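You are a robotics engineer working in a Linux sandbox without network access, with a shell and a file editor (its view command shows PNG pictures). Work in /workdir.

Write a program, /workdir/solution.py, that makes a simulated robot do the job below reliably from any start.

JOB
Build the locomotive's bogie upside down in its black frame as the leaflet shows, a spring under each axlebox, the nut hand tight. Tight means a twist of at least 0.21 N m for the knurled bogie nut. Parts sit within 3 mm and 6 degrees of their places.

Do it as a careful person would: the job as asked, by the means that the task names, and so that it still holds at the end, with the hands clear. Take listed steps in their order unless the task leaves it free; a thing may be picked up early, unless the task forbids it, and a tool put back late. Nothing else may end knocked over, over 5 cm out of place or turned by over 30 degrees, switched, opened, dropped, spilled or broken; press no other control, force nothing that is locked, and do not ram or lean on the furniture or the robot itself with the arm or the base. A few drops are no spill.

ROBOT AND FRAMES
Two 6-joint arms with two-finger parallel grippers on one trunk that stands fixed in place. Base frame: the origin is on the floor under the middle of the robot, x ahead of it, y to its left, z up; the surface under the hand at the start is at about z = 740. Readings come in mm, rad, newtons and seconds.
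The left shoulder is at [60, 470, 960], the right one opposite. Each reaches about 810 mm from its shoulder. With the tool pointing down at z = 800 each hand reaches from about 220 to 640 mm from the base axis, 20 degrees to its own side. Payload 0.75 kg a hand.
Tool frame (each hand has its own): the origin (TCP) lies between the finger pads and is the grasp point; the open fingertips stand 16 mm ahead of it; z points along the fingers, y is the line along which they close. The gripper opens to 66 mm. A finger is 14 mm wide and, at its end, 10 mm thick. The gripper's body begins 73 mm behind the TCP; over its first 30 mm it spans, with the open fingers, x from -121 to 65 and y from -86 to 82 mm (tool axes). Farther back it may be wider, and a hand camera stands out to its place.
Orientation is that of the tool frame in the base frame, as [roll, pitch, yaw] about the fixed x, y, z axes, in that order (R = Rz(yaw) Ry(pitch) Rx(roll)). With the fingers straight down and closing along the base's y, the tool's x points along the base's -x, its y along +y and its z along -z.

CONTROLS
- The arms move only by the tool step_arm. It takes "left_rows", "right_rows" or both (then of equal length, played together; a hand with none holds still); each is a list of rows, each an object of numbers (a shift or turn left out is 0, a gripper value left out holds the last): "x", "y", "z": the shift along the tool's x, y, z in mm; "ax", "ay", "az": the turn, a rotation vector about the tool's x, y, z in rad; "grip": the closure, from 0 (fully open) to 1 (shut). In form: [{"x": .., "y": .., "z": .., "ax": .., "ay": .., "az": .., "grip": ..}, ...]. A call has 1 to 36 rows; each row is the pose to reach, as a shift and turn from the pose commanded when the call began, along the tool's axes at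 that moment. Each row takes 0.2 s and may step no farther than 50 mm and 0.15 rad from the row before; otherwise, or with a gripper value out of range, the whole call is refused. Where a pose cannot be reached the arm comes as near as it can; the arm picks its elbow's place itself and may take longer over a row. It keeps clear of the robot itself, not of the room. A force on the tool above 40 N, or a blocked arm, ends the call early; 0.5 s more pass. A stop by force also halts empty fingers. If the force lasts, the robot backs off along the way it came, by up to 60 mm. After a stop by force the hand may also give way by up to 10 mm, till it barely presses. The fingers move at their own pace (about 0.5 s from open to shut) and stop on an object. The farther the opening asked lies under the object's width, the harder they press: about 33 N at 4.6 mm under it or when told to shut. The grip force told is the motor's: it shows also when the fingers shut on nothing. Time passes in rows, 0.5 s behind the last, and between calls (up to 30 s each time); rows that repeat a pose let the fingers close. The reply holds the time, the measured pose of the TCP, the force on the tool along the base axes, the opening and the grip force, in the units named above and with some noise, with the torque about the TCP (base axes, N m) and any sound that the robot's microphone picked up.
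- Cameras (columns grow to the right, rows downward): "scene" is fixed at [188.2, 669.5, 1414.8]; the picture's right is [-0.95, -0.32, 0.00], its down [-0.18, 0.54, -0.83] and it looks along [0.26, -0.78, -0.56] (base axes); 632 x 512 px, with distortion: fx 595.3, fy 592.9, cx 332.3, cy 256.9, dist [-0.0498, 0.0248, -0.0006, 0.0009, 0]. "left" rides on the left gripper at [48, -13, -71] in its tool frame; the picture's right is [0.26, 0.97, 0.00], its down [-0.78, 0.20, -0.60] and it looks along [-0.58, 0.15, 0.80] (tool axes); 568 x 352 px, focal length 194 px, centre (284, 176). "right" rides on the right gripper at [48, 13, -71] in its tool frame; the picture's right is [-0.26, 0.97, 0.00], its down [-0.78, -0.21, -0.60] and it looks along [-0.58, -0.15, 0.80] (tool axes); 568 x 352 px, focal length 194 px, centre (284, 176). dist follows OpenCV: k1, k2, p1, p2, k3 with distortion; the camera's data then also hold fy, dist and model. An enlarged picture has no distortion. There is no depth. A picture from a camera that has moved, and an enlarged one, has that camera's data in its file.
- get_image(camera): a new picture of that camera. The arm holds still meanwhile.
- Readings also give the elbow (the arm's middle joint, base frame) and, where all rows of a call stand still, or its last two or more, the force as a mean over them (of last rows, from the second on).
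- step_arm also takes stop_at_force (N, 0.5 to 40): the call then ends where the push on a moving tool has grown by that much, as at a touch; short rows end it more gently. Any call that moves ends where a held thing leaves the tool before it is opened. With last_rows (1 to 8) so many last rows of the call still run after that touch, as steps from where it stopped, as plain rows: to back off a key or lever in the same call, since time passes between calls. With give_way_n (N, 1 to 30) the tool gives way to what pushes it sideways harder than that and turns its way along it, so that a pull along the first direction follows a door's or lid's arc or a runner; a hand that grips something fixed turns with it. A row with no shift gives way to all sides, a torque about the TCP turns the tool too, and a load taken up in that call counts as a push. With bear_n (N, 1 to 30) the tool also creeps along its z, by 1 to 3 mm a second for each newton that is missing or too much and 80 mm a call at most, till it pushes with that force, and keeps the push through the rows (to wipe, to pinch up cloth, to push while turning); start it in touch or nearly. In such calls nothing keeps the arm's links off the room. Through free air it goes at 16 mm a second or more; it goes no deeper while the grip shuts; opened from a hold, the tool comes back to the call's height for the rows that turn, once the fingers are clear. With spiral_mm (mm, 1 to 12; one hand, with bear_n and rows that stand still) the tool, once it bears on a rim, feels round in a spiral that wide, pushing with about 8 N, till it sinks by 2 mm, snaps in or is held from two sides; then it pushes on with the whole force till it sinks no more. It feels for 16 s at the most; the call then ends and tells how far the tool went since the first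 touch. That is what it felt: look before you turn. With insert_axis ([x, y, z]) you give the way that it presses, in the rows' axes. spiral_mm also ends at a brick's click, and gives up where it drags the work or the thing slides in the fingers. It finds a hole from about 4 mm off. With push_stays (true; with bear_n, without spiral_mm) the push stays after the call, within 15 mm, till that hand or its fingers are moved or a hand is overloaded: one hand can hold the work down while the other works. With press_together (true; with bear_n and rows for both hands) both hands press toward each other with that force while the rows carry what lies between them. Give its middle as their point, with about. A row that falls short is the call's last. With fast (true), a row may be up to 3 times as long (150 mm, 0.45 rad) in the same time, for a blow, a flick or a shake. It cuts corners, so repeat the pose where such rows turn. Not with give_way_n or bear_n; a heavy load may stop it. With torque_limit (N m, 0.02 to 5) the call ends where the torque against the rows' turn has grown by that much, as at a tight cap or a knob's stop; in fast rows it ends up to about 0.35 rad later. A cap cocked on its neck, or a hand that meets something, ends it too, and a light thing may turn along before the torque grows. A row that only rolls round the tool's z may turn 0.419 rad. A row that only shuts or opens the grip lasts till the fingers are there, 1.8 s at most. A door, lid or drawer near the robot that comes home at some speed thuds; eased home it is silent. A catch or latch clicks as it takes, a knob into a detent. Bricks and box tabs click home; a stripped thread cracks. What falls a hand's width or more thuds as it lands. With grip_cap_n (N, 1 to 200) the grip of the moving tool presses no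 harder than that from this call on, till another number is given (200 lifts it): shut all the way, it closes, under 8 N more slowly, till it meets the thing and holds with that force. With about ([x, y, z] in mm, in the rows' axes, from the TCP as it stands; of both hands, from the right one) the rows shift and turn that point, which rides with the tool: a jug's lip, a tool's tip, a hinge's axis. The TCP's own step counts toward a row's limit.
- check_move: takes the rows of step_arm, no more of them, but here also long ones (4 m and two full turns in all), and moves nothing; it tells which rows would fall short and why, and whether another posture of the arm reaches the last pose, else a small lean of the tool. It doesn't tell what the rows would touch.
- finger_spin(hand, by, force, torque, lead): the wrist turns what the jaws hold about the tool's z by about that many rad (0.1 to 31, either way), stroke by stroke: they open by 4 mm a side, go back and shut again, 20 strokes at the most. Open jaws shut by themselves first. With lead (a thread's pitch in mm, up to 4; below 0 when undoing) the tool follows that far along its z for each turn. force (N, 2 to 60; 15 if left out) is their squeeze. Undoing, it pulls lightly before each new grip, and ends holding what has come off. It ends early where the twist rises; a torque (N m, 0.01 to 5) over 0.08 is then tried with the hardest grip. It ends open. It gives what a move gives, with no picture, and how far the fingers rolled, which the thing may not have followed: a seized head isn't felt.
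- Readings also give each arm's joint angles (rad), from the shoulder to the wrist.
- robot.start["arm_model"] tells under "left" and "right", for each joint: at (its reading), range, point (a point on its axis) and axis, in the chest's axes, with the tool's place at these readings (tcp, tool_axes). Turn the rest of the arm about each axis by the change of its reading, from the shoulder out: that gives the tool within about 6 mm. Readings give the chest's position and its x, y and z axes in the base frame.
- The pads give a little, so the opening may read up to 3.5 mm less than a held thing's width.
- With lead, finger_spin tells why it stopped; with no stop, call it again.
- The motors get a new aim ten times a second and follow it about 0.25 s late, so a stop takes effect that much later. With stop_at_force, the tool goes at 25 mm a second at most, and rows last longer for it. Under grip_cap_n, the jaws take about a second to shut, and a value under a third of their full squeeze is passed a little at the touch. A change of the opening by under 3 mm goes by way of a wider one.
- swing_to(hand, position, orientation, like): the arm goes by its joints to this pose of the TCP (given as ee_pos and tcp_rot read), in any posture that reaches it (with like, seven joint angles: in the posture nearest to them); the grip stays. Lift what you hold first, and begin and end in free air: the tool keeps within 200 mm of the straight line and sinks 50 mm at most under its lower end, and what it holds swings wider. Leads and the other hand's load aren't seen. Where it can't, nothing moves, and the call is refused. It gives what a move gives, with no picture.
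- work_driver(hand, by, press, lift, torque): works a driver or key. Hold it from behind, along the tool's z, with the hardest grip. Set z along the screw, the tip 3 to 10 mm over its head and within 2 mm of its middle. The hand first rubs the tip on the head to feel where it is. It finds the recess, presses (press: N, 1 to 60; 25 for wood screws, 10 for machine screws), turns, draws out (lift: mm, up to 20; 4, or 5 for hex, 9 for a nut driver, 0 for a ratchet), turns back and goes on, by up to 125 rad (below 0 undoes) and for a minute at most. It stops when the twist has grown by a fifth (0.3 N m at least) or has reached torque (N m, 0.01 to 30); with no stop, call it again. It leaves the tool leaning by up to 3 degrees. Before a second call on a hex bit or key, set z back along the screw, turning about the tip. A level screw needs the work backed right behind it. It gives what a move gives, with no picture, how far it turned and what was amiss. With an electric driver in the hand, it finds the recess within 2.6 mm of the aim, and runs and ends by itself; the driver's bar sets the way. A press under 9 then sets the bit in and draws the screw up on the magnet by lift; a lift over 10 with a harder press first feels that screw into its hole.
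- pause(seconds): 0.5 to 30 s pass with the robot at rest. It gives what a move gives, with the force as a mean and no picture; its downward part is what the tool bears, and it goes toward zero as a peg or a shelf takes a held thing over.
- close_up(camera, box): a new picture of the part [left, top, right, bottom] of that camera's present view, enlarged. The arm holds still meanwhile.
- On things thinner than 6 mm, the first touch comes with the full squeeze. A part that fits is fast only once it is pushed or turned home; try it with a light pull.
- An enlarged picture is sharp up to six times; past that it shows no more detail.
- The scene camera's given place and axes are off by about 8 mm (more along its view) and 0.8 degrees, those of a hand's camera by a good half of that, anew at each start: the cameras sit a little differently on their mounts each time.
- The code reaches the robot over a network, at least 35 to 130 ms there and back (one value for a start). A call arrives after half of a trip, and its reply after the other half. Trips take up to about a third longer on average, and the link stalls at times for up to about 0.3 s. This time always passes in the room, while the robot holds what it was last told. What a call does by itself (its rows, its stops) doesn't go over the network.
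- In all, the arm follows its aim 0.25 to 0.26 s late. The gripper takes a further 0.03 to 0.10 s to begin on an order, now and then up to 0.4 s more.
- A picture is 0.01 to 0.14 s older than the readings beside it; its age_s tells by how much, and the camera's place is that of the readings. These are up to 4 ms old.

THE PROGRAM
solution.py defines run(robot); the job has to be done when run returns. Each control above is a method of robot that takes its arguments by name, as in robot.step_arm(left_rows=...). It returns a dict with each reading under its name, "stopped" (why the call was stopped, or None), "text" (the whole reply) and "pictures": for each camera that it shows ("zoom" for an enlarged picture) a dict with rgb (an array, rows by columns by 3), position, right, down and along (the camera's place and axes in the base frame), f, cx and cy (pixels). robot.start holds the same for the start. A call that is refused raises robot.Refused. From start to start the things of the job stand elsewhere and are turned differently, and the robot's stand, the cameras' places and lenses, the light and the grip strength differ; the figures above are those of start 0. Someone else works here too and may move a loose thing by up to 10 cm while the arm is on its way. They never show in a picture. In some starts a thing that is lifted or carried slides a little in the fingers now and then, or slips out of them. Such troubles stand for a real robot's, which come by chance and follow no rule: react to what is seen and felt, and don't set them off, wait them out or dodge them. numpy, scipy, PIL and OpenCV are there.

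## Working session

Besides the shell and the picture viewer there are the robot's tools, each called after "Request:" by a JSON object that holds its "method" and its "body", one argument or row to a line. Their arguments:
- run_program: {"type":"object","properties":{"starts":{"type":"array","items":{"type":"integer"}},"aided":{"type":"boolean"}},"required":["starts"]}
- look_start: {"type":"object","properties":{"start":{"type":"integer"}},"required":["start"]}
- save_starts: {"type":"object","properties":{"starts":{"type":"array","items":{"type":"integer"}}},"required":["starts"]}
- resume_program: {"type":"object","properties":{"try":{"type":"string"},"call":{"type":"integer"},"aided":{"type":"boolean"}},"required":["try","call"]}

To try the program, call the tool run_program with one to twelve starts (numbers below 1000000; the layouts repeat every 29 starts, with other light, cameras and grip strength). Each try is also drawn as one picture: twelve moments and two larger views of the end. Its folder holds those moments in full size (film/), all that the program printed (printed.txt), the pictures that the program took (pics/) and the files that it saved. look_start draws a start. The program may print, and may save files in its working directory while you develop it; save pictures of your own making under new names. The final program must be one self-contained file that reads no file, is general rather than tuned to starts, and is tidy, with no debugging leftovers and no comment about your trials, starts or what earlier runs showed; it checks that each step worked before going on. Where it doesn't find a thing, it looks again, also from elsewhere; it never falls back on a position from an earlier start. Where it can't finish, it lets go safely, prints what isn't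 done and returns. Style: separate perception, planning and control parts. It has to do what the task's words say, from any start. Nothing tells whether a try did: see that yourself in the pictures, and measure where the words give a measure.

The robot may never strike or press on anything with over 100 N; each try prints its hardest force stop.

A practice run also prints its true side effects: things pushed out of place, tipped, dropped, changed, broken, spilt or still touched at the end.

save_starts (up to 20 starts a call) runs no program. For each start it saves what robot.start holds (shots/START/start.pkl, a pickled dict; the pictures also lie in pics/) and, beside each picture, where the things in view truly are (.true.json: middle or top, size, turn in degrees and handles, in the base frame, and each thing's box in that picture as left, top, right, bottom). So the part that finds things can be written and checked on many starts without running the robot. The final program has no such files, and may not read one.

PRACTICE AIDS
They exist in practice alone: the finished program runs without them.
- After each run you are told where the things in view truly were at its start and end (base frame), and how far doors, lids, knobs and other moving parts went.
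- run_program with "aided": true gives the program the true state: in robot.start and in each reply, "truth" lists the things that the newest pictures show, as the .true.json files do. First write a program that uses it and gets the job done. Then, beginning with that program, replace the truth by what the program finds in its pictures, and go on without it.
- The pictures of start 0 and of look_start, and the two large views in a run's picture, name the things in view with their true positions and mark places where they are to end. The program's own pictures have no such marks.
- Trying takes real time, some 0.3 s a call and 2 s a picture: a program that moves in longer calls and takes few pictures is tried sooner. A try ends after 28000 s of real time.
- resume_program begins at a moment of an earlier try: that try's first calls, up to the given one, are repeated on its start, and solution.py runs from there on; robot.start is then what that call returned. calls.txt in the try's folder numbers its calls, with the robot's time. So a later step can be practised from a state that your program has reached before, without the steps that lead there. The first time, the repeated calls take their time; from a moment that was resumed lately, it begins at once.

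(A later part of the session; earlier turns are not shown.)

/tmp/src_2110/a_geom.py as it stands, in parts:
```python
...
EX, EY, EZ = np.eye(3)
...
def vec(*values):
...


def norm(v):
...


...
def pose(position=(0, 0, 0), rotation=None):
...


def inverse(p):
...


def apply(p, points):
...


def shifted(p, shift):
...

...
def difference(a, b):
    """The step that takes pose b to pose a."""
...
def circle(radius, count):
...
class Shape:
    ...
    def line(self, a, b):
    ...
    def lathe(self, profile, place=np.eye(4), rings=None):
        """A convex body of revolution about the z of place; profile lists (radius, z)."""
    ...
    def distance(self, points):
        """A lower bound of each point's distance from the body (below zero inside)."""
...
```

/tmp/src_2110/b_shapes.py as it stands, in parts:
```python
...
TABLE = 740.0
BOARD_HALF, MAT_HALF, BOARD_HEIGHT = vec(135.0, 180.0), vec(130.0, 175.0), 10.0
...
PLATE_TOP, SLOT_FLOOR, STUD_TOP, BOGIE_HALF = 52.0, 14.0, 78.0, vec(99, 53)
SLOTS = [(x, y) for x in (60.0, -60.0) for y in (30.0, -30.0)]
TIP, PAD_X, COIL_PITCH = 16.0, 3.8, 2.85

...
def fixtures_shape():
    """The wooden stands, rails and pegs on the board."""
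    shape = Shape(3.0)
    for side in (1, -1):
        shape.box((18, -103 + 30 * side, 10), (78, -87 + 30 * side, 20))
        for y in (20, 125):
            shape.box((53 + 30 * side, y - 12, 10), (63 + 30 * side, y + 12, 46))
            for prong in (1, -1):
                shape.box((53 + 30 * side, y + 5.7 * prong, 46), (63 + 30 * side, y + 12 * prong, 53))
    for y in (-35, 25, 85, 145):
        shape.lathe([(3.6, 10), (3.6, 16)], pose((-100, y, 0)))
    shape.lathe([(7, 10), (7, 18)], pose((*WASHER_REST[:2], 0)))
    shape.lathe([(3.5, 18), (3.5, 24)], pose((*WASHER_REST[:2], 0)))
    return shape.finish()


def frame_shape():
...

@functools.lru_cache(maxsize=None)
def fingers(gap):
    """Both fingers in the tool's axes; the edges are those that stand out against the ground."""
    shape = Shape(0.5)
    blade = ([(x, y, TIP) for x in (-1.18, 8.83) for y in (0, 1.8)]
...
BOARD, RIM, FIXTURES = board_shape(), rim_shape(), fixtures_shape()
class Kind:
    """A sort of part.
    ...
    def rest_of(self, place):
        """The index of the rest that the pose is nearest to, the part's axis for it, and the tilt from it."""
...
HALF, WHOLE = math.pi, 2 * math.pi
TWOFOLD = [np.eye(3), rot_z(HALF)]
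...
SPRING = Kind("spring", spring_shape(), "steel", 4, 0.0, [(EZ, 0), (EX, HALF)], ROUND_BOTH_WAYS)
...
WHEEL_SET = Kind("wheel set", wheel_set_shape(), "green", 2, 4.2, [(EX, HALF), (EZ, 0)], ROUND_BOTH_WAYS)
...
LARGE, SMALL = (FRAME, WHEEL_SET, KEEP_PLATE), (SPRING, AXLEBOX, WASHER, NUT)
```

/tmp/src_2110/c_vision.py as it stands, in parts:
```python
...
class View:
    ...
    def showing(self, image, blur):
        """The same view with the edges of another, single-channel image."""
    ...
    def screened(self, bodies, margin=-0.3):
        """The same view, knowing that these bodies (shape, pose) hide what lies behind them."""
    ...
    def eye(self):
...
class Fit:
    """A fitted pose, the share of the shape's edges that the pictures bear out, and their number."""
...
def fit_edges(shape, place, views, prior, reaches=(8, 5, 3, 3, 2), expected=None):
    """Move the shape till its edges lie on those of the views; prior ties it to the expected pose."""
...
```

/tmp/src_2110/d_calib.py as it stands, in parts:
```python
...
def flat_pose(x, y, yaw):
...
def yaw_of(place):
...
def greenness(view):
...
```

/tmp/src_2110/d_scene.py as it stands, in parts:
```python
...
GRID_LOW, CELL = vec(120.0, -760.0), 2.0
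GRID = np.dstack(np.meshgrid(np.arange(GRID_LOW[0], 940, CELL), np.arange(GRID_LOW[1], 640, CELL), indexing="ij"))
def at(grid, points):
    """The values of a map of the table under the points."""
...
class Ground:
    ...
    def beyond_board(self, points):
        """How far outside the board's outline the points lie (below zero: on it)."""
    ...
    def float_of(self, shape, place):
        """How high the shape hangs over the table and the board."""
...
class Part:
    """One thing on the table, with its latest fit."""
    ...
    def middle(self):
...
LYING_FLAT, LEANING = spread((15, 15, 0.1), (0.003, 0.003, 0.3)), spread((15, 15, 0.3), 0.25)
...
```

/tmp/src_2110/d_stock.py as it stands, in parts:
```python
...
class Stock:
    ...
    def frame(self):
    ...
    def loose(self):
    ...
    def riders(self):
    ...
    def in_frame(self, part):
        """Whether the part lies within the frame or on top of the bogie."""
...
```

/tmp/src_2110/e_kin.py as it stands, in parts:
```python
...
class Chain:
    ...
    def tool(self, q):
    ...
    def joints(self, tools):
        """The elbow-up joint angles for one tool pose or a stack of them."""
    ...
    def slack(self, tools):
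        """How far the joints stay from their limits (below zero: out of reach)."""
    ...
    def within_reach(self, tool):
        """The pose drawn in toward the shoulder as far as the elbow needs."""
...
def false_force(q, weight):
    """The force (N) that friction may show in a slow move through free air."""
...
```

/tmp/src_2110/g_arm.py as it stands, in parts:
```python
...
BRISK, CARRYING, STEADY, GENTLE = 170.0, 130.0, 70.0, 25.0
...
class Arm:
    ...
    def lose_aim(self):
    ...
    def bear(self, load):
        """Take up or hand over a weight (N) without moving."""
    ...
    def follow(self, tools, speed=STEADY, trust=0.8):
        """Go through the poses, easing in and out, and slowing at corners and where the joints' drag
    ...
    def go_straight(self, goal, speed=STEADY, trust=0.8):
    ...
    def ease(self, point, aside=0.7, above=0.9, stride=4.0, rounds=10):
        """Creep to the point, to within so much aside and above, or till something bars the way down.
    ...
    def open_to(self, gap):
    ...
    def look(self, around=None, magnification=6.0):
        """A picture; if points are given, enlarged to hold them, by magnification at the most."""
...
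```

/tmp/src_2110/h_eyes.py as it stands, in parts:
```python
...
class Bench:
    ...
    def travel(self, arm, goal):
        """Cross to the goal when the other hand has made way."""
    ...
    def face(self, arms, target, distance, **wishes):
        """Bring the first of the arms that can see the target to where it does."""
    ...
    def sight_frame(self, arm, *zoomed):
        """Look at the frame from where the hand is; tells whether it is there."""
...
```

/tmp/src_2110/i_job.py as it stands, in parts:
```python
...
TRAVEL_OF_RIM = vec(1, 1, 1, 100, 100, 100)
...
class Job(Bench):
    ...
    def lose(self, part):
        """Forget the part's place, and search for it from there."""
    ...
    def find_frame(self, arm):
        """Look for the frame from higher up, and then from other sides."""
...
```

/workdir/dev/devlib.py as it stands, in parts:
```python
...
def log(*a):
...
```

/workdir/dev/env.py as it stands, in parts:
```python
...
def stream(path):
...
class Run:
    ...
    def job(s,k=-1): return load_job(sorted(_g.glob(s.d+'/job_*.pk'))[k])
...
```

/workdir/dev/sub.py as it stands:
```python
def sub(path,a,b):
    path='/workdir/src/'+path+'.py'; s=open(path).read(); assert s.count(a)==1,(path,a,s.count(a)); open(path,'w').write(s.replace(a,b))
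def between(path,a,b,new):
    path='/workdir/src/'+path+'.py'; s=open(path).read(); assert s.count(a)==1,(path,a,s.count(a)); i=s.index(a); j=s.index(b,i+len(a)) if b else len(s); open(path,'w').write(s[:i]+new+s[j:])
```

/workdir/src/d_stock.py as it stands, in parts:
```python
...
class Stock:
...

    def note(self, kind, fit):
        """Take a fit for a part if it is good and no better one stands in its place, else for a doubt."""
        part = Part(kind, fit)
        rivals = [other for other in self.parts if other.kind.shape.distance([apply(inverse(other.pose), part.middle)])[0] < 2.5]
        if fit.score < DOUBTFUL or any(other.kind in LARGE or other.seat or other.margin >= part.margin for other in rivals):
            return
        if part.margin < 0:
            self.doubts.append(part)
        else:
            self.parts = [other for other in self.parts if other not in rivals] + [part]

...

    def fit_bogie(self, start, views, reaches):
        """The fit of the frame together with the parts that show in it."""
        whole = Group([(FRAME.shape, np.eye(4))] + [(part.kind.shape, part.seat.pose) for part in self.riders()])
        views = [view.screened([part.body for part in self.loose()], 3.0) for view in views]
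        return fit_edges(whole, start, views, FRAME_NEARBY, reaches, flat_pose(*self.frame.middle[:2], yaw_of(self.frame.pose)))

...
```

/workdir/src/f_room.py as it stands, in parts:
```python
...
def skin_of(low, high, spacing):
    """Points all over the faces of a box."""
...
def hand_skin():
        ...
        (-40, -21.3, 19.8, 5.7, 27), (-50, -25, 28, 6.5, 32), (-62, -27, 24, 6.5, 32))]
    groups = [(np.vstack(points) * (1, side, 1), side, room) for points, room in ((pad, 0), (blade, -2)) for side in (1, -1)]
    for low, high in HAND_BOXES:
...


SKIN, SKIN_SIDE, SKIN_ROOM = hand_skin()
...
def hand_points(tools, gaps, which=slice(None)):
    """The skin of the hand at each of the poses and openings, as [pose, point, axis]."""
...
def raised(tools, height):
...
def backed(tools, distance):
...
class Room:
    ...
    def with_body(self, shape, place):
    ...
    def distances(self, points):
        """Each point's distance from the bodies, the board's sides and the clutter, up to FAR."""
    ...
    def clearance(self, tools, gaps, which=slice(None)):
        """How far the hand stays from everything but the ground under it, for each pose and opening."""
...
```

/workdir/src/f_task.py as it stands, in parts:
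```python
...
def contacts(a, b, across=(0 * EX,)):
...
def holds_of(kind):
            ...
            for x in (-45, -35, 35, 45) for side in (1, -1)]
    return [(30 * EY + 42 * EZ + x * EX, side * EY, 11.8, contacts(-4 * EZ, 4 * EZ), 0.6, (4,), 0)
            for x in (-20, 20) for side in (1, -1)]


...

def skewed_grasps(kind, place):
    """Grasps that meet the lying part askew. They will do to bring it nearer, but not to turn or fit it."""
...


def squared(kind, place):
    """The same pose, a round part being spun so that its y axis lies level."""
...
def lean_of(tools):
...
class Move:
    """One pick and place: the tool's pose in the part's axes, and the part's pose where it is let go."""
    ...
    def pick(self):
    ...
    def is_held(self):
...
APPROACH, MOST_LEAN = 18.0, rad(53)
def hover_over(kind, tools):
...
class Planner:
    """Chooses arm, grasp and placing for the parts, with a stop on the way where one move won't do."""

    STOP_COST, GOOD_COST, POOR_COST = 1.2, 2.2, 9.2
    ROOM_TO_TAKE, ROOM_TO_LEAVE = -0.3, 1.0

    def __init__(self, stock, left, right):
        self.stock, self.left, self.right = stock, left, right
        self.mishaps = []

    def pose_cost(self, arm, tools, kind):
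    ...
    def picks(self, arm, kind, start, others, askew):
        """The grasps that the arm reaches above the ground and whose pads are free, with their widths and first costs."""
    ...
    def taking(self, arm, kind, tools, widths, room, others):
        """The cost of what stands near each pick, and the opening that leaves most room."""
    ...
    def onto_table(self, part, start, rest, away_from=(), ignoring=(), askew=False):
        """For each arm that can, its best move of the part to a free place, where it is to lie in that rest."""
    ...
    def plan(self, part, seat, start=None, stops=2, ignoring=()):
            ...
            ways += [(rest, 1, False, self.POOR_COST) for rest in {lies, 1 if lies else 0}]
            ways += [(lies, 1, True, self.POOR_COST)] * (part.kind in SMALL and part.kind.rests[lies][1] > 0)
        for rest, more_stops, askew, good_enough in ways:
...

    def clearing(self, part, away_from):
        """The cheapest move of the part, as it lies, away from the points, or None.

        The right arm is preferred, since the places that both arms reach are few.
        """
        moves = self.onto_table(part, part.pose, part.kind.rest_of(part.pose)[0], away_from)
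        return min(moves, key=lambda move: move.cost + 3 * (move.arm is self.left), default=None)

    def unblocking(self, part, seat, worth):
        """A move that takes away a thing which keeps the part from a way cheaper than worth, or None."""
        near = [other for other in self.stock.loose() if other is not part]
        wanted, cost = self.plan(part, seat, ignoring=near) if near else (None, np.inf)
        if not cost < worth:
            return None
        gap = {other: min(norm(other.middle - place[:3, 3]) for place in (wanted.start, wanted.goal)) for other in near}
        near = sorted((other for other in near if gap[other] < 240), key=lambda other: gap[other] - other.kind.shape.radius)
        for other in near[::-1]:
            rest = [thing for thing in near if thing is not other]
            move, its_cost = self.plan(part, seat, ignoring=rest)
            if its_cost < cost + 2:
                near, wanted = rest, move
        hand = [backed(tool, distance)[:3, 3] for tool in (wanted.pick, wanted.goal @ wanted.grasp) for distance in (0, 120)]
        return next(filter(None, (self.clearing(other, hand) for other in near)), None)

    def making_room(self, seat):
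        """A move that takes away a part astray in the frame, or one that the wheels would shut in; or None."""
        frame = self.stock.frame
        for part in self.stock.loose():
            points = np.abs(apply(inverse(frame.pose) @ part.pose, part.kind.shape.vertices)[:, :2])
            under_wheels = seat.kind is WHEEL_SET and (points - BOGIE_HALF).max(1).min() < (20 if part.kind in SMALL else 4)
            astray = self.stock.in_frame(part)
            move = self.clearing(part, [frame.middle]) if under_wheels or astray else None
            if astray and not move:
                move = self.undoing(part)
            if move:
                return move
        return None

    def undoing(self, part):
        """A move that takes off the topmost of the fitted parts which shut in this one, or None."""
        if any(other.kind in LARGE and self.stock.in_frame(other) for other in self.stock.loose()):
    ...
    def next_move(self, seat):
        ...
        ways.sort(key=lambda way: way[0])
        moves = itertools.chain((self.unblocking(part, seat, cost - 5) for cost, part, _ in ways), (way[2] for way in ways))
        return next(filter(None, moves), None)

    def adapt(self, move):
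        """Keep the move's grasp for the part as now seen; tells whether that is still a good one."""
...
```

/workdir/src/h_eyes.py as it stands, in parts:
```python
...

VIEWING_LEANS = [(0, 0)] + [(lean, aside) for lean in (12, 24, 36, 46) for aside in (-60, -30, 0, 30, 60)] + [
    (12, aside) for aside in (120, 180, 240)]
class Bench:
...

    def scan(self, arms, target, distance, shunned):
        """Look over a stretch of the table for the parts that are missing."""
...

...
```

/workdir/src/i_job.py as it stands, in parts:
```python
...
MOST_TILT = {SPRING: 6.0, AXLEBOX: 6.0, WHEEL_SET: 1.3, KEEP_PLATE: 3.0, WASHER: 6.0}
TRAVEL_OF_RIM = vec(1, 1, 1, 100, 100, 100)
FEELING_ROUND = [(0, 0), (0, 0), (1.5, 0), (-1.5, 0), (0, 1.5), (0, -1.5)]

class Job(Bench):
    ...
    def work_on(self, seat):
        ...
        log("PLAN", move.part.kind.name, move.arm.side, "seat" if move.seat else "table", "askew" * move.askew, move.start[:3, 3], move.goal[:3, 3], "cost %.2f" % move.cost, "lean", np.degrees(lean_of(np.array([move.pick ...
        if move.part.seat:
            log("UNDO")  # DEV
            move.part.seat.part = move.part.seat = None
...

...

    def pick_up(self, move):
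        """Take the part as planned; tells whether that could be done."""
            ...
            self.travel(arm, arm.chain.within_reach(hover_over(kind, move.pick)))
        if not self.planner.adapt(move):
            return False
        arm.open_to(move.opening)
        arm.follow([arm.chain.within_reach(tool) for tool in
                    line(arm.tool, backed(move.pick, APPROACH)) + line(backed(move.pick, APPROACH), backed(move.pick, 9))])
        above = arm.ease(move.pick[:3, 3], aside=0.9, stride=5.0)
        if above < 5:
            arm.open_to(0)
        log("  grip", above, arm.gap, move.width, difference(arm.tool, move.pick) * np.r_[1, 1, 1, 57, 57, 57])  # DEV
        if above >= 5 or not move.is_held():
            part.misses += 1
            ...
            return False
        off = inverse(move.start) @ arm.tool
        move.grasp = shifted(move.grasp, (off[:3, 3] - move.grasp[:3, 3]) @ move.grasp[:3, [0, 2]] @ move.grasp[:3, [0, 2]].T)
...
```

View /tmp/a.png

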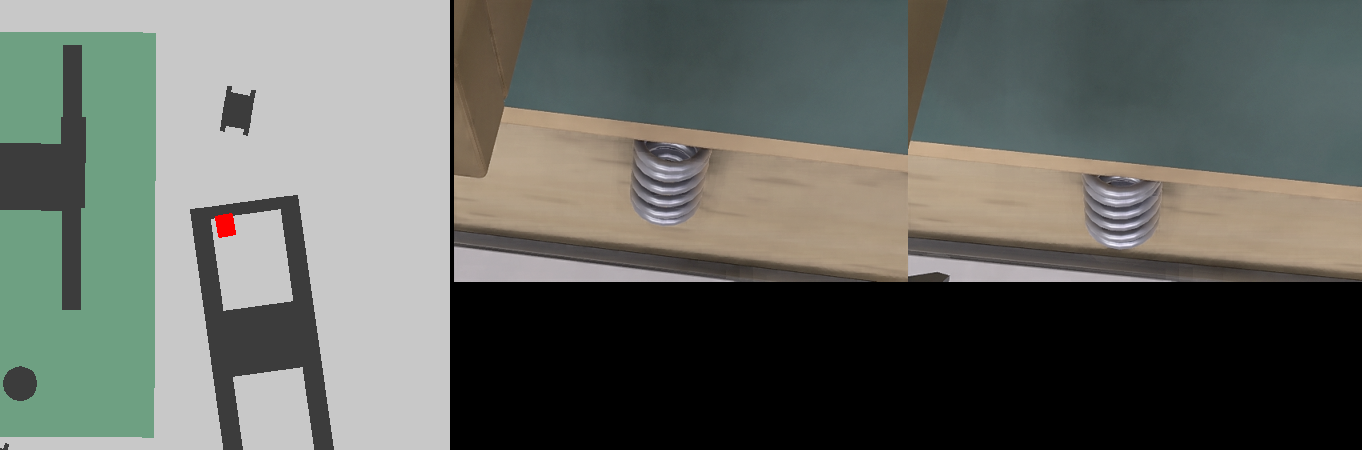

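```bash
cd /workdir; cat > /tmp/t2.py <<'EOF'
__name__='x'; exec(open('/workdir/dev/t_plan.py').read())
R=Run('052_14'); j=R.job(-1); S=j.stock
P=[p for p in S.loose() if p.kind is SPRING][0]
print('canopy along x', [(x,round(float(at(S.ground.canopy,vec(x,85,0))))) for x in range(630,700,6)])
lag=stream(R.d+'/lags.pks')
import re
L=open(R.d+'/log.txt').read().split('\n')
idx=[i for i,l in enumerate(L) if l.startswith('  grip 1') and '13.2' in l or l.startswith('  grip 14.1')]
for l in L[idx[0]-22:idx[0]+1]: print(l[:150])
call=int([l for l in L[:idx[0]] if 'rows' in l][-1].split()[1])
e=[e for e in lag if e[1]==call][0]; tool=j.left.chain.tool(e[2]+j.left.offsets+j.left.trim)
room=S.room(); pts=hand_points(tool[None],27)[0]; d=room.distances(pts)
print(tool[:3,:3], apply(inverse(S.ground.board),tool[:3,3]))
for k in np.argsort(d)[:8]: print(SKIN[k].round(), apply(inverse(S.ground.board),pts[k]).round(), d[k].round(1))
q=e[2]; print(q, 'wrist', backed(tool,200)[:3,3])
EOF
python3 /tmp/t2.py
```

```text
canopy along x [(630, 0), (636, 0), (642, 0), (648, 0), (654, 0), (660, 0), (666, 758), (672, 771), (678, 784), (684, 796), (690, 809), (696, 821)]
  frame 0.79 423 [-0.02 -0.09  1.36  0.05 -0.2  -0.07] z 741.73
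    view 87 f 1158
  SEATED spring 0.55 125 [ 0.38  0.23 -1.06 -0.84 -1.48 -0.01] true [ 486.07 -227.91  761.  ] tilt 0 in frame [ 61.44 -29.84  21.  ]
PLAN spring left table askew [635.09  84.97 745.85] [416.   -16.   756.79] cost 16.22 lean [37.5 27.5] 13.25 17.85 22.25 [ 6.5  0.  10. ] t 700.6 cpu 
      rows 310 left 2  [ 318.43  467.65 1017.45] 29.7
      rows 311 right 17  [ 317.28 -474.   1013.64] 44.7
      rows 312 left 29  [624.23  80.32 812.7 ] 29.7
    view 88 f 852
  sight 0.86 True [637.71  85.71 745.85] [2.62 0.74 0.  ] true [636.58  84.36 746.  ] tilt 90
  adapt [ 2.62  0.74  0.   -0.    0.    1.71] [inf] 0.79
PLAN spring left table askew [637.71  85.71 745.85] [416.   -16.   756.79] cost 15.75 lean [37.5 27.5] 13.25 27.25 22.25 [ 6.5 -0.  11.5] t 781.0 cpu 
      rows 314 left 2  [622.37  81.28 806.31] 40.0
      rows 315 left 7  [626.34  88.22 798.36] 40.0
    view 89 f 904
  sight 0.84 True [637.27  85.44 745.85] [-0.45 -0.27  0.  ] true [636.58  84.36 746.  ] tilt 90
  adapt [-0.45 -0.27  0.    0.   -0.   -1.71] [8.81] 1.98
      rows 317 left 2  [626.34  87.85 798.44] 26.7
      rows 318 left 6  [629.91  84.96 773.48] 26.3
      rows 319 left 2  [634.95  81.42 774.24] 26.3
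    ease [ 5.57  0.96 -5.  ] [  0.53   4.5  -15.31] [-17.5, 12.7, 13.6] 1
      rows 320 left 2  [635.09  81.65 774.06] 26.7
    ease [ 0.53  4.5  -5.  ] [  0.4    4.28 -15.13] [-12.1, 7.4, 11.0] 2
  grip 15.13 26.7 13.25 [-0.4  -4.28 15.13 -1.8  -1.41 -0.7 ]
[[-0.75  0.28  0.61]
 [ 0.2   0.96 -0.19]
 [-0.63 -0.02 -0.77]] [142.64  37.25  33.83]
[ 20. -27. -40.] [93. 10. 53.] 0.3
[ 20. -27. -40.] [93. 10. 53.] 0.3
[ 28.  -6. -50.] [86. 33. 55.] 2.2
[ 28.  -6. -50.] [86. 33. 55.] 2.2
[ 28. -32. -50.] [79.  8. 56.] 4.0
[ 28. -32. -50.] [79.  8. 56.] 4.0
[ 28. -19. -50.] [83. 21. 55.] 5.0
[ 28. -19. -50.] [83. 21. 55.] 5.0
[-0.66  1.11  0.85  0.41  0.6  -0.65] wrist [514.11 120.05 928.29]
```

```bash
cd /workdir; cat > /tmp/t2.py <<'EOF'
__name__='x'; exec(open('/workdir/dev/t_plan.py').read())
R=Run('052_14'); j=R.job(-1); S=j.stock; pl=j.planner; pl.mishaps=[]
P=[p for p in S.loose() if p.kind is SPRING][0]; P.pose=shifted(P.pose,vec(2,0.5,0))
start=squared(SPRING,P.pose); others=S.room(P); room=others.with_body(SPRING.shape,start)
for askew in (False,True):
    g,w,c=pl.picks(j.left,SPRING,start,others,askew); T=start@g
    lean=np.degrees(lean_of(T)); bear=np.degrees(np.arctan2(T[:,1,2],T[:,0,2])); q=j.left.chain.joints(T)
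    more,op=pl.taking(j.left,SPRING,T,w,room,others)
    cl=room.clearance(T,op)
    key=np.c_[(lean/7.5).round(),(bear/10).round()]
    print(askew,len(g))
    for k in np.unique(key,axis=0):
        i=np.flatnonzero((key==k).all(1)); b=i[np.argmin(c[i]+np.minimum(more[i],50)-0.01*cl[i])]
        if cl[i].max()>-1: print('lean %.0f bear %.0f n %d: c %.1f more %.1f clear %.1f (max %.1f) J3 %.2f ff %.0f roll %.0f'%(lean[b],bear[b],len(i),c[b],more[b],cl[b],cl[i].max(),q[b,2],false_force(q[b],0),np.degrees(np.arcsin(T[b,2,1]))), inverse(g[b])[:3,3])
EOF
python3 /tmp/t2.py
```

```text
False 7
True 31
lean 38 bear -25 n 8: c 4.9 more inf clear -2.6 (max -0.3) J3 0.87 ff 27 roll -0 [ 4.5  0.  11.5]
lean 38 bear -15 n 16: c 5.0 more 8.6 clear 0.8 (max 0.9) J3 0.79 ff 30 roll -0 [ 6.5  0.  10. ]
```

```bash
cd /workdir; sed -n '/^class Kind/,$p' src/b_shapes.py | cut -c1-170; grep -n "def fit_board" -A16 src/d_calib.py | cut -c1-170; grep -n "def distance" -A8 src/a_geom.py; grep -n "outside" src/*.py | cut -c1-120; ls dev/stock*.pk
```

```text
class Kind:
    """A sort of part.

    rests lists the ways it can lie, the wanted one first: the part's axis that then points up, and
    the span of turns on the table that look different. twins are the turns that leave it the same.
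    """

    def __init__(self, name, shape, material, count, weight, rests, twins):
        self.name, self.shape, self.material, self.count = name, shape, material, count
        self.weight, self.rests = weight, rests
        self.twins = np.array([pose(rotation=twin) for twin in twins])

    def lying(self, up, yaw):
        return rot_z(yaw) @ swing(up, EZ)

    def rest_of(self, place):
        """The index of the rest that the pose is nearest to, the part's axis for it, and the tilt from it."""
        ups = np.array([self.twins[:, :3, :3] @ up for up, _ in self.rests])
        level = ups @ place[2, :3]
        index, twin = np.unravel_index(level.argmax(), level.shape)
        return index, ups[index, twin], math.acos(min(1.0, level[index, twin]))


HALF, WHOLE = math.pi, 2 * math.pi
TWOFOLD = [np.eye(3), rot_z(HALF)]
ROUND = [rot_z(rad(a)) for a in range(0, 360, 15)]
ROUND_BOTH_WAYS = ROUND + [twin @ rot_x(HALF) for twin in ROUND]

FRAME = Kind("frame", frame_shape(), "red", 1, 10.0, [(EZ, HALF)], TWOFOLD)
SPRING = Kind("spring", spring_shape(), "steel", 4, 0.0, [(EZ, 0), (EX, HALF)], ROUND_BOTH_WAYS)
AXLEBOX = Kind("axlebox", axlebox_shape(), "bronze", 4, 0.5, [(EZ, HALF), (EY, WHOLE), (EX, WHOLE), (-EZ, HALF)], TWOFOLD)
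WHEEL_SET = Kind("wheel set", wheel_set_shape(), "green", 2, 4.2, [(EX, HALF), (EZ, 0)], ROUND_BOTH_WAYS)
KEEP_PLATE = Kind("keep plate", keep_plate_shape(), "steel", 1, 2.2, [(EZ, HALF), (-EZ, HALF)], TWOFOLD)
WASHER = Kind("washer", washer_shape(), "steel", 1, 0.1, [(EZ, 0)], ROUND_BOTH_WAYS)
NUT = Kind("nut", nut_shape(), "brass", 1, 0.6, [(EZ, 0), (EX, WHOLE), (-EZ, 0)], ROUND)
LARGE, SMALL = (FRAME, WHEEL_SET, KEEP_PLATE), (SPRING, AXLEBOX, WASHER, NUT)
37:def fit_board(view, guess, rough):
38-    view = view.showing(greenness(view), 0.3)
39-    if not rough:
40-        return fit_edges(BOARD, guess, [view], spread(20, 0.1), (4, 3, 2, 2))
41-    starts = [slide_search(BOARD, nudged(guess, np.r_[0, 0, 0, tilt]), view, 25).pose
42-              for tilt in (0 * EX, 0.07 * EX, -0.07 * EX, 0.07 * EY, -0.07 * EY)]
43-    return max((fit_edges(BOARD, start, [view], spread(30, 0.1), (16, 12, 9, 6, 4, 3, 2, 2)) for start in starts),
44-               key=lambda fit: fit.score)
45-
46-
47-def fit_fingers(views):
48-    shape, tool = fingers(round(views[0].gap)), views[0].tool
49-    bare = [copy.copy(view) for view in views]
50-    for view in bare:
51-        view.screens = []
52-    fits = [fit_edges(shape, slide_search(shape, tool, view, 70).pose, bare, spread(10, 0.01), (24, 16, 10, 6, 4, 3, 2))
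53-            for view in bare]
187:    def distance(self, points):
188-        """A lower bound of each point's distance from the body (below zero inside)."""
189-        return self.heights(points).max(0).min(0)
190-
191-    def hides(self, points, eye, grown=-SKIN):
192-        """Which of the points the body hides from the eye."""
193-        rays, offsets = unit(points - eye), self.middles - eye
194-        apart = np.arccos(np.clip((rays @ unit(offsets).T).max(0, initial=-1), -1, 1))
195-        chosen = apart < np.arcsin(np.minimum((self.radii + 1) / np.linalg.norm(offsets, axis=1), 1)) + 0.01
src/d_calib.py:29:        outside = (np.abs(np.dstack([u, v]) @ rot_z(yaw)[:2, :2]) - MAT_HALF).max(2)
src/d_calib.py:30:        pattern = np.where(outside < 0, 1, np.where(outside < rim, -1.5, 0)).astype(np.float32)
src/d_calib.py:31:        match = cv2.filter2D(votes, -1, pattern, borderType=cv2.BORDER_CONSTANT) / (outside < 0).sum()
src/d_scene.py:58:        self.outside = outside = self.beyond_board(GRID)
src/d_scene.py:62:        paper = patches((blue > 0.35) & (red - blue < 0.45) & (outside > 12), 12000 / CELL ** 2)[0]
src/d_scene.py:65:        greenish = (red - green < 0.09) & (green > -0.3) & (outside > 30) & (depth == 0)
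src/d_scene.py:77:        bare = GRID[wood & (outside > 10) & (outside < 50)][::20]
src/d_scene.py:109:        """How far outside the board's outline the points lie (below zero: on it)."""
src/f_room.py:137:        bare = self.ground.open & (self.tops == 0) & (np.abs(self.ground.outside) > CELL)
dev/stock0.pk
dev/stock1.pk
dev/stock10.pk
dev/stock11.pk
dev/stock12.pk
dev/stock13.pk
dev/stock14.pk
dev/stock2.pk
dev/stock3.pk
dev/stock4.pk
dev/stock5.pk
dev/stock6.pk
dev/stock7.pk
dev/stock8.pk
dev/stock9.pk
```

```bash
cd /workdir; cat > /tmp/e1.py <<'EOF'
exec(open('dev/sub.py').read())
sub('b_shapes','''FRAME = Kind("frame", frame_shape(), "red", 1, 10.0, [(EZ, HALF)], TWOFOLD)''','''PARTS_BOARD = Kind("parts board", BOARD, "mat", 1, 0.0, [(EZ, WHOLE)], [np.eye(3)])
FRAME = Kind("frame", frame_shape(), "red", 1, 0.0, [(EZ, HALF)], TWOFOLD)''')
sub('b_shapes','''    for y in (-35, 25, 85, 145):
        shape.lathe([(3.6, 10), (3.6, 16)], pose((-100, y, 0)))''','''    for x, y in PEGS:
        shape.lathe([(3.6, 10), (3.6, 16)], pose((x, y, 0)))''')
sub('b_shapes','''TIP, PAD_X, COIL_PITCH''','''PEGS = [(-100.0, y) for y in (-35.0, 25.0, 85.0, 145.0)]
TIP, PAD_X, COIL_PITCH''')
sub('d_scene','self.outside = outside = self.beyond_board(GRID)','outside = self.beyond_board(GRID)')
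sub('f_room','np.abs(self.ground.outside) > CELL','np.abs(self.ground.beyond_board(GRID)) > CELL')
sub('f_room','((pad, 0), (blade, -2))','((pad, 0), (blade, -1))')
sub('d_stock','''    def note(self, kind, fit):''','''    def move_board(self, place):
        change = place @ inverse(self.ground.board)
        for part in self.loose():
            if self.ground.beyond_board(part.middle) < 0:
                part.pose = change @ part.pose
        self.ground.board = place

    def relocate(self, kind, place):
        """Note a new place of the frame or the board, and of what rides on it."""
        (self.move_frame if kind is FRAME else self.move_board)(place)

    def note(self, kind, fit):''')
sub('d_stock','''    def fit_bogie(self''','''    def refit_board(self, view):
        view = view.screened(self.room().bodies).showing(greenness(view), 0.3)
        return fit_edges(BOARD, self.ground.board, [view], LYING_FLAT, (16, 12, 9, 6, 4, 3, 2, 2))

    def fit_bogie(self''')
between('f_task','''    return [(30 * EY + 42 * EZ + x * EX''','''

@functools.lru_cache(maxsize=None)
def grasps_of''','''    if kind is FRAME:
        return [(vec(x, 30, 42), side * EY, 11.8, contacts(-4 * EZ, 4 * EZ), 0.6, (4,), 0.01 * abs(x))
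                for x in (-38, -25, 25, 38) for side in (1, -1)]
    return [(vec(x, y, 13), closing, 7.0, contacts(-2 * EZ, 2 * EZ), 0.4, (14.2,), 0.01 * abs(y))
            for x, y in PEGS for closing in circle(1.0, 12)]
''')
sub('f_task','''    ROOM_TO_TAKE, ROOM_TO_LEAVE = -0.3, 1.0
''','''    ROOM_TO_TAKE, ROOM_TO_LEAVE = -0.3, 1.0
    DRAGS, MOST_DRAG = np.vstack([circle(15, 12), circle(29, 12)]), 33.0
''')
sub('f_task','''        self.mishaps = []
''','''        self.mishaps, self.dragged = [], {FRAME: 0 * EX, PARTS_BOARD: 0 * EX}
''')
between('f_task','''    def clearing(self''','''    def unblocking''','''    def clearing(self, part, away_from):
        """The cheapest move of the part, as it lies, away from the points, or None.

        The right arm is preferred, since the places that both arms reach are few.
        """
        rest = part.kind.rest_of(part.pose)[0]
        moves = list(self.onto_table(part, part.pose, rest, away_from))
        if lies_lengthwise(part.kind, part.pose) and all(move.cost > self.POOR_COST / 2 for move in moves):
            moves += self.onto_table(part, part.pose, rest, away_from, askew=True)
        return min(moves, key=lambda move: move.cost + 3 * (move.arm is self.left), default=None)

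    def gripping(self, part, askew=False):
        """A cheap way to take hold of the part, as a move that leads nowhere, or None."""
        kind, start, others, moves = part.kind, squared(part.kind, part.pose), self.stock.room(part), []
        room = others if kind is PARTS_BOARD else others.with_body(kind.shape, start)
        for arm in (self.right, self.left):
            if norm((part.middle - arm.chain.shoulder)[:2]) < 790:
                grasps, widths, costs = self.picks(arm, kind, start, others, askew)
                tried = np.argsort(costs)[np.unique(np.geomspace(1, len(costs), 200).astype(int)) - 1] if len(costs) else []
                if len(tried):
                    more, openings = self.taking(arm, kind, start @ grasps[tried], widths[tried], room, others)
                    best = (costs[tried] + more).argmin()
                    moves.append(Move(arm, part, start, grasps[tried[best]], widths[tried[best]], (openings[best],) * 2,
                                      None, None, costs[tried[best]] + more[best]))
        return min((move for move in moves if np.isfinite(move.cost)), key=lambda move: move.cost, default=None)

    def difficulty(self, part):
        """The cost of taking hold of the part in any way."""
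        moves = [self.gripping(part, askew) for askew in {False, lies_lengthwise(part.kind, part.pose)}]
        return min((move.cost for move in moves if move), default=np.inf)

    def drags(self, thing):
        """The shifts of the frame or the board that leave it near its first place and push nothing along."""
        stock, on_board = self.stock, thing.kind is PARTS_BOARD
        standing = [part for part in stock.parts if part is not thing and not (
            stock.ground.beyond_board(part.middle) < 0 if on_board else part.seat)]
        low, high = (BOARD.low, BOARD.high) if on_board else (FRAME.shape.low, vec(*FRAME.shape.high[:2], 16))
        if not on_board and any(part.kind is WHEEL_SET for part in stock.riders()):
            low, high = vec(*-BOGIE_HALF, 0), vec(*BOGIE_HALF, 16)
        rim = apply(thing.pose, skin_of(low, high, 5))
        rim = rim[(rim[:, 2] < TABLE + 1) & (np.abs(apply(inverse(thing.pose), rim)[:, :2]) > high[:2] - 1).any(1)] + 6 * EZ
        walls = [(part.kind.shape, inverse(part.pose), rim) for part in standing] + [(BOARD, inverse(stock.ground.board), rim)] * (not on_board)
        for shift in self.DRAGS:
            way = np.outer(np.linspace(0, 1, 7), shift)
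            gaps = [[shape.distance(apply(back, points + step)).min() for step in way] for shape, back, points in walls]
            gaps += [[thing.kind.shape.distance(apply(inverse(thing.pose), part.middle - step)[None])[0] - 0.6 * part.kind.shape.radius
                      for step in way] for part in standing if part.kind in SMALL]
            free = all(min(row) > min(row[0] - 0.5, 3) for row in gaps) and at(stock.ground.open, rim + shift).sum() >= at(stock.ground.open, rim).sum()
            if free and norm(self.dragged[thing.kind] + shift) < self.MOST_DRAG:
                yield shift

    def dragging(self, part):
        """A short drag of the frame or the board that makes a part on the table much easier to take, or None."""
        stock, best = self.stock, None
        if stock.ground.float_of(*part.body) > 3 or stock.ground.beyond_board(part.middle) < 0:
            return None
        wanted = min(self.difficulty(part) - 3, self.POOR_COST)
        for thing in (stock.frame, Part(PARTS_BOARD, Fit(stock.ground.board, 1.0, 0))) if wanted > 1.5 else ():
            start = thing.pose
            move = thing.kind.shape.distance(apply(inverse(start), part.middle[None]))[0] < 45 and self.gripping(thing)
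            for shift in list(self.drags(thing)) if move else ():
                stock.relocate(thing.kind, shifted(start, shift))
                cost = self.difficulty(part) + norm(shift) / 60
                stock.relocate(thing.kind, start)
                log("  drag?", thing.kind.name, shift, cost)  # DEV
                if cost < wanted and move.arm.chain.slack(shifted(move.pick, shift)) > 0:
                    best, wanted, move.goal = move, cost, shifted(start, shift)
        return best

''')
sub('f_task','''            ways += [(lies, 1, True, self.POOR_COST)] * (part.kind in SMALL and part.kind.rests[lies][1] > 0)''','''            ways += [(lies, 1, True, self.POOR_COST)] * lies_lengthwise(part.kind, start)''')
sub('f_task','''def skewed_grasps(kind, place):''','''def lies_lengthwise(kind, place):
    """Whether it is a small part that, as it lies, has to be met from a certain side."""
    return kind in SMALL and kind.rests[kind.rest_of(place)[0]][1] > 0


def skewed_grasps(kind, place):''')
sub('f_task','''            if astray and not move:
                move = self.undoing(part)
''','''            if (under_wheels or astray) and (not move or move.cost > self.POOR_COST):
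                move = self.dragging(part) or move
            if astray and not move:
                move = self.undoing(part)
''')
sub('f_task','''        moves = itertools.chain((self.unblocking(part, seat, cost - 5) for cost, part, _ in ways), (way[2] for way in ways))''',
'''        moves = itertools.chain((self.unblocking(part, seat, cost - 5) for cost, part, _ in ways),
                                (self.dragging(part) for _, part, _ in ways), (move for _, _, move in ways))''')

sub('i_job','''        if move.part.seat:
            log("UNDO")''','''        if move.part.kind in (FRAME, PARTS_BOARD):
            return self.drag(move)
        if move.part.seat:
            log("UNDO")''')
between('i_job','''        if not self.planner.adapt(move):''','''        off = inverse(move.start) @ arm.tool''','''        if not self.planner.adapt(move):
            return False
        if not self.take_hold(move):
            part.misses += 1
            if self.stock.ground.beyond_board(part.middle) < 30:
                self.sight_board(arm)
            if part.misses == 3:
                self.lose(part)
            return False
''')
sub('i_job','''    def pick_up(self, move):''','''    def take_hold(self, move):
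        """Go down on the part and close the fingers; tells whether they hold it, and backs off if not."""
        arm = move.arm
        arm.open_to(move.opening)
        arm.follow([arm.chain.within_reach(tool) for tool in
                    line(arm.tool, backed(move.pick, APPROACH)) + line(backed(move.pick, APPROACH), backed(move.pick, 9))])
        above = arm.ease(move.pick[:3, 3], aside=0.9, stride=5.0)
        if above < 5:
            arm.open_to(0)
        log("  grip", above, arm.gap, move.width, difference(arm.tool, move.pick) * np.r_[1, 1, 1, 57, 57, 57])  # DEV
        if above < 5 and move.is_held():
            return True
        self.planner.mishaps.append(move.pick)
        arm.open_to(move.opening)
        arm.go_straight(backed(arm.tool, APPROACH))
        return False

    def drag(self, move):
        """Draw the frame or the board a little aside, and see where it has come to lie."""
        arm, kind, shift = move.arm, move.part.kind, (move.goal - move.start)[:3, 3]
        arm.open_to(move.opening + 12)
        self.travel(arm, arm.chain.within_reach(hover_over(kind, move.pick)))
        if kind is FRAME and not self.sight_frame(arm):
            return self.find_frame(arm)
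        move.start = move.part.pose
        if not self.take_hold(move):
            return
        held_at = arm.tool
        try:
            arm.go_straight(shifted(held_at, shift), GENTLE / 2, trust=0)
            arm.go_straight(shifted(held_at, shift), GENTLE / 2, trust=0)
        finally:
            made = (arm.tool - held_at)[:3, 3] * (1, 1, 0)
            log("  DRAGGED", kind.name, shift, made)  # DEV
            self.planner.dragged[kind] = self.planner.dragged[kind] + made
            self.stock.relocate(kind, shifted(move.start, made))
            arm.lose_aim()
            arm.go_straight(arm.tool, trust=0)
            arm.open_to(move.opening)
        arm.go_straight(raised(backed(arm.tool, APPROACH), 24), 50)
        if kind is FRAME:
            self.find_frame(arm)
        else:
            self.sight_board(arm)

    def pick_up(self, move):''')
sub('h_eyes','''    def scan(self''','''    def sight_board(self, arm):
        """Look whether the board has been shifted."""
        board = self.stock.ground.board
        if self.face([arm], board[:3, 3], 330):
            fit = self.stock.refit_board(arm.look())
            log("  board", fit.score, fit.count, difference(fit.pose, board) * np.r_[1, 1, 1, 57, 57, 57])  # DEV
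            if fit.score > 0.5 and fit.count > 120 and norm(difference(fit.pose, board) * TRAVEL_OF_RIM) > 2.5:
                self.stock.move_board(flat_pose(*fit.pose[:2, 3], yaw_of(fit.pose)))

    def scan(self''')
sub('i_job','TRAVEL_OF_RIM = vec(1, 1, 1, 100, 100, 100)\n','')
sub('h_eyes','VIEWING_LEANS = ','TRAVEL_OF_RIM = vec(1, 1, 1, 100, 100, 100)\nVIEWING_LEANS = ')
EOF
python3 /tmp/e1.py; grep -n "^BOARD\|BOGIE_HALF =" src/b_shapes.py; grep -n "def screened" -A8 src/c_vision.py; grep -n "def showing" -A8 src/c_vision.py; grep -n "def circle" -A4 src/a_geom.py
cat > /tmp/t2.py <<'EOF'
__name__='x'; exec(open('/workdir/dev/t_plan.py').read())
R=Run('052_14'); j=R.job(-1); S=j.stock; pl=j.planner=Planner(S,j.left,j.right)
for P in [p for p in S.loose() if p.kind is SPRING]:
    t=time.time(); print('difficulty',pl.difficulty(P),time.time()-t)
    m=pl.dragging(P); print(m and (m.part.kind.name,m.arm.side,(m.goal-m.start)[:3,3],m.cost,m.grasp[:3,3],np.degrees(lean_of(m.pick)),m.opening),time.time()-t)
EOF
python3 /tmp/t2.py
```

```text
7:BOARD_HALF, MAT_HALF, BOARD_HEIGHT = vec(135.0, 180.0), vec(130.0, 175.0), 10.0
9:PLATE_TOP, SLOT_FLOOR, STUD_TOP, BOGIE_HALF = 52.0, 14.0, 78.0, vec(99, 53)
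151:BOARD, RIM, FIXTURES = board_shape(), rim_shape(), fixtures_shape()
34:    def screened(self, bodies, margin=-0.3):
35-        """The same view, knowing that these bodies (shape, pose) hide what lies behind them."""
36-        view = copy.copy(self)
37-        view.screens = self.screens + [(shape, place, margin) for shape, place in bodies]
38-        return view
39-
40-    def scale_at(self, point):
41-        return self.f / max(self.local(point)[2], 20.0)
42-
17:    def showing(self, image, blur):
18-        """The same view with the edges of another, single-channel image."""
19-        view = copy.copy(self)
20-        view.tone, view.maps = cv2.GaussianBlur(np.dstack([image] * 3).astype(np.float32), (0, 0), blur), None
21-        return view
22-
23-    def cut(self, point, half, grain):
24-        """The part of the view within half (mm) of the point, at no less than grain (mm) a pixel."""
25-        scale = self.scale_at(point)
107:def circle(radius, count):
108-    a = np.arange(count) * 2 * math.pi / count
109-    return np.c_[np.cos(a), np.sin(a), np.zeros(count)] * radius
110-
111-
difficulty inf 2.078545093536377
  drag? parts board [ 0. 15.  0.] inf
  drag? parts board [ -0. -15.   0.] 17.46
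  drag? parts board [ 0. 29.  0.] inf
None 4.160694360733032
difficulty inf 6.025081157684326Traceback (most recent call last):
  File "/tmp/t2.py", line 5, in <module>
    m=pl.dragging(P); print(m and (m.part.kind.name,m.arm.side,(m.goal-m.start)[:3,3],m.cost,m.grasp[:3,3],np.degrees(lean_of(m.pick)),m.opening),time.time()-t)
  File "/workdir/src/f_task.py", line 443, in dragging
    for shift in list(self.drags(thing)) if move else ():
                 ~~~~^^^^^^^^^^^^^^^^^^^
  File "/workdir/src/f_task.py", line 427, in drags
    gaps = [[shape.distance(apply(back, points + step)).min() for step in way] for shape, back, points in walls]
             ~~~~~~~~~~~~~~~~~~~~~~~~~~~~~~~~~~~~~~~~~~~~~~^^
    return umr_minimum(a, axis, None, out, keepdims, initial, where)
ValueError: zero-size array to reduction operation minimum which has no identity
```

```bash
cd /workdir; cat > /tmp/t2.py <<'EOF'
__name__='x'; exec(open('/workdir/dev/t_plan.py').read())
R=Run('052_14'); j=R.job(-1); S=j.stock; pl=j.planner=Planner(S,j.left,j.right)
P=[p for p in S.loose() if p.kind is SPRING][0]; P.pose=shifted(P.pose,vec(1.5,0,0)); start=S.ground.board
for shift in np.vstack([circle(r,12)[5:10] for r in (10,15,22,29)]):
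    S.move_board(shifted(start,shift)); ms=[pl.gripping(P,a) for a in (False,True)]; S.move_board(start)
    print(shift,[m and (round(m.cost,1),round(np.degrees(lean_of(m.pick)))) for m in ms])
print(apply(inverse(start),apply(S.frame.pose,FRAME.shape.box_corners))[:,:2].round().tolist())
EOF
python3 /tmp/t2.py
```

```text
[-8.66  5.    0.  ] [None, (np.float64(9.4), 38)]
[-10.   0.   0.] [None, (np.float64(12.6), 38)]
[-8.66 -5.    0.  ] [None, (np.float64(14.8), 38)]
[-5.   -8.66  0.  ] [None, (np.float64(12.8), 38)]
[ -0. -10.   0.] [None, (np.float64(15.7), 38)]
[-12.99   7.5    0.  ] [None, (np.float64(6.0), 38)]
[-15.   0.   0.] [None, (np.float64(6.1), 38)]
[-12.99  -7.5    0.  ] [None, (np.float64(6.1), 38)]
[ -7.5  -12.99   0.  ] [None, (np.float64(13.1), 38)]
[ -0. -15.   0.] [None, (np.float64(13.9), 38)]
[-19.05  11.     0.  ] [None, (np.float64(5.6), 38)]
[-22.   0.   0.] [None, (np.float64(5.3), 38)]
[-19.05 -11.     0.  ] [None, (np.float64(5.5), 38)]
[-11.   -19.05   0.  ] [None, (np.float64(5.0), 38)]
[ -0. -22.   0.] [None, (np.float64(6.7), 38)]
[-25.11  14.5    0.  ] [None, (np.float64(5.6), 38)]
[-29.   0.   0.] [None, (np.float64(4.8), 38)]
[-25.11 -14.5    0.  ] [None, (np.float64(5.1), 38)]
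[-14.5  -25.11   0.  ] [None, (np.float64(12.9), 38)]
[ -0. -29.   0.] [None, (np.float64(6.8), 38)]
[[-154.0, -301.0], [-155.0, -301.0], [-164.0, -230.0], [-165.0, -230.0], [27.0, -275.0], [26.0, -275.0], [17.0, -204.0], [16.0, -204.0]]
```

```bash
cd /workdir; cat > /tmp/e1.py <<'EOF'
exec(open('dev/sub.py').read())
between('f_task','''    def drags(self''','''    def unblocking''','''    def drags(self, thing):
        """The shifts that leave the frame or the board near its first place, each with the parts that are in its way."""
        stock, ground, is_board = self.stock, self.stock.ground, thing.kind is PARTS_BOARD
        standing = [part for part in stock.parts if part is not thing and not (ground.beyond_board(part.middle) < 0 if is_board else part.seat)]
        wheeled = any(part.kind is WHEEL_SET for part in stock.riders())
        half = BOARD_HALF if is_board else BOGIE_HALF if wheeled else FRAME.shape.high[:2]
        rim = skin_of((*-half, 6), (*half, 7), 5)
        rim = apply(thing.pose, rim[(np.abs(rim[:, :2]) > half - 1).any(1)])

        def gap(part, shift):
            if part.kind in SMALL and stock.in_frame(part):
                return thing.kind.shape.distance(apply(inverse(thing.pose) @ part.pose, part.kind.shape.vertices) - shift @ thing.pose[:3, :3]).min()
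            return part.kind.shape.distance(apply(inverse(part.pose), rim + shift)).min()

        for shift in self.DRAGS:
            met = [part for part in standing if min(gap(part, shift * k / 5) for k in range(1, 6)) < min(gap(part, 0 * EX) - 0.5, 3)]
            clear = is_board or ground.beyond_board(rim + shift).min() > min(ground.beyond_board(rim).min() - 0.5, 3)
            clear = clear and at(ground.open, rim + shift).sum() >= at(ground.open, rim).sum() and stock.frame not in met
            if clear and norm(self.dragged[thing.kind] + shift) < self.MOST_DRAG:
                yield shift, met

    def dragging(self, part):
        """A short drag of the frame or the board that makes a part on the table much easier to take, or a
        move that clears the way for it; or None."""
        stock, best, in_the_way = self.stock, None, []
        if stock.ground.float_of(*part.body) > 3 or stock.ground.beyond_board(part.middle) < 0:
            return None
        wanted = min(self.difficulty(part) - 3, self.POOR_COST + 2)
        for thing in (stock.frame, Part(PARTS_BOARD, Fit(stock.ground.board, 1.0, 0))) if wanted > 1.5 else ():
            start = thing.pose
            move = thing.kind.shape.distance(apply(inverse(start), part.middle[None]))[0] < 45 and self.gripping(thing)
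            for shift, met in sorted(self.drags(thing), key=lambda drag: len(drag[1])) if move else ():
                cost = 0.7 * len(met) + norm(shift) / 60
                if cost + 0.5 < wanted and part not in met and move.arm.chain.slack(shifted(move.pick, shift)) > 0:
                    stock.relocate(thing.kind, shifted(start, shift), met)
                    cost += self.difficulty(part)
                    stock.relocate(thing.kind, start, met)
                    log("  drag?", thing.kind.name, shift, len(met), cost)  # DEV
                    if cost < wanted:
                        best, wanted, in_the_way, move.goal = move, cost, met, shifted(start, shift)
        return next(filter(None, (self.clearing(other, [other.middle]) for other in in_the_way)), None) if in_the_way else best

''')
sub('f_task','''                    stock.relocate(thing.kind, shifted(start, shift), met)
                    cost += self.difficulty(part)
                    stock.relocate(thing.kind, start, met)
''','''                    cost += self.difficulty_after(part, thing.kind, shift)
''')
sub('f_task','''    def drags(self''','''    def difficulty_after(self, part, kind, shift):
        """The same, supposing that the frame or the board lay elsewhere by the shift."""
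        stock = copy.copy(self.stock)
        stock.ground, stock.parts = copy.copy(stock.ground), [copy.copy(other) if other is not part else part for other in stock.parts]
        stock.relocate(kind, shifted(stock.frame.pose if kind is FRAME else stock.ground.board, shift))
        supposed = copy.copy(self)
        supposed.stock, supposed.mishaps = stock, []
        return supposed.difficulty(part)

    def drags(self''')
EOF
python3 /tmp/e1.py
cat > /tmp/t2.py <<'EOF'
__name__='x'; exec(open('/workdir/dev/t_plan.py').read())
R=Run('052_14'); j=R.job(-1); S=j.stock; pl=j.planner=Planner(S,j.left,j.right)
for P in [p for p in S.loose() if p.kind is SPRING]:
    t=time.time(); print('difficulty',pl.difficulty(P),time.time()-t)
    m=pl.dragging(P); print(m and (m.part.kind.name,m.arm.side,(m.goal-m.start)[:3,3],m.cost,m.grasp[:3,3],np.degrees(lean_of(m.pick)),m.opening),time.time()-t)
EOF
python3 /tmp/t2.py | cut -c1-200
```

```text
difficulty inf 1.9271032810211182
  drag? parts board [ 0. 15.  0.] 0 inf
  drag? parts board [ -0. -15.   0.] 0 17.46
  drag? parts board [ 0. 29.  0.] 1 inf
  drag? parts board [ -7.5  -12.99   0.  ] 2 11.9
  drag? parts board [-7.5  12.99  0.  ] 3 16.54
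  drag? parts board [-12.99   7.5    0.  ] 3 10.88
  drag? parts board [-15.   0.   0.] 3 11.6
  drag? parts board [-12.99  -7.5    0.  ] 3 8.38
  drag? parts board [-14.5   25.11   0.  ] 3 6.51
  drag? parts board [-25.11  14.5    0.  ] 3 8.46
  drag? parts board [-29.   0.   0.] 3 7.42
  drag? parts board [-25.11 -14.5    0.  ] 3 6.41
('nut', 'right', array([ 242.97, -338.45,    0.  ]), np.float64(0.7346688032783517), array([-2.5 , -0.67, 12.66]), np.float64(14.989279480443638), np.float64(41.8)) 8.888360261917114
difficulty inf 2.6427557468414307
  drag? frame [15.  0.  0.] 0 9.05
  drag? frame [12.99  7.5   0.  ] 0 12.4
  drag? frame [ 7.5  12.99  0.  ] 0 inf
  drag? frame [ 0. 15.  0.] 0 inf
  drag? frame [29.  0.  0.] 0 4.13
  drag? frame [25.11 14.5   0.  ] 0 1.77
('frame', 'right', array([25.11, 14.5 ,  0.  ]), np.float64(0.38527052862681965), array([ 25.52, -30.  ,  45.97]), np.float64(7.025830075790743), np.float64(25.8)) 55.088775873184204
```

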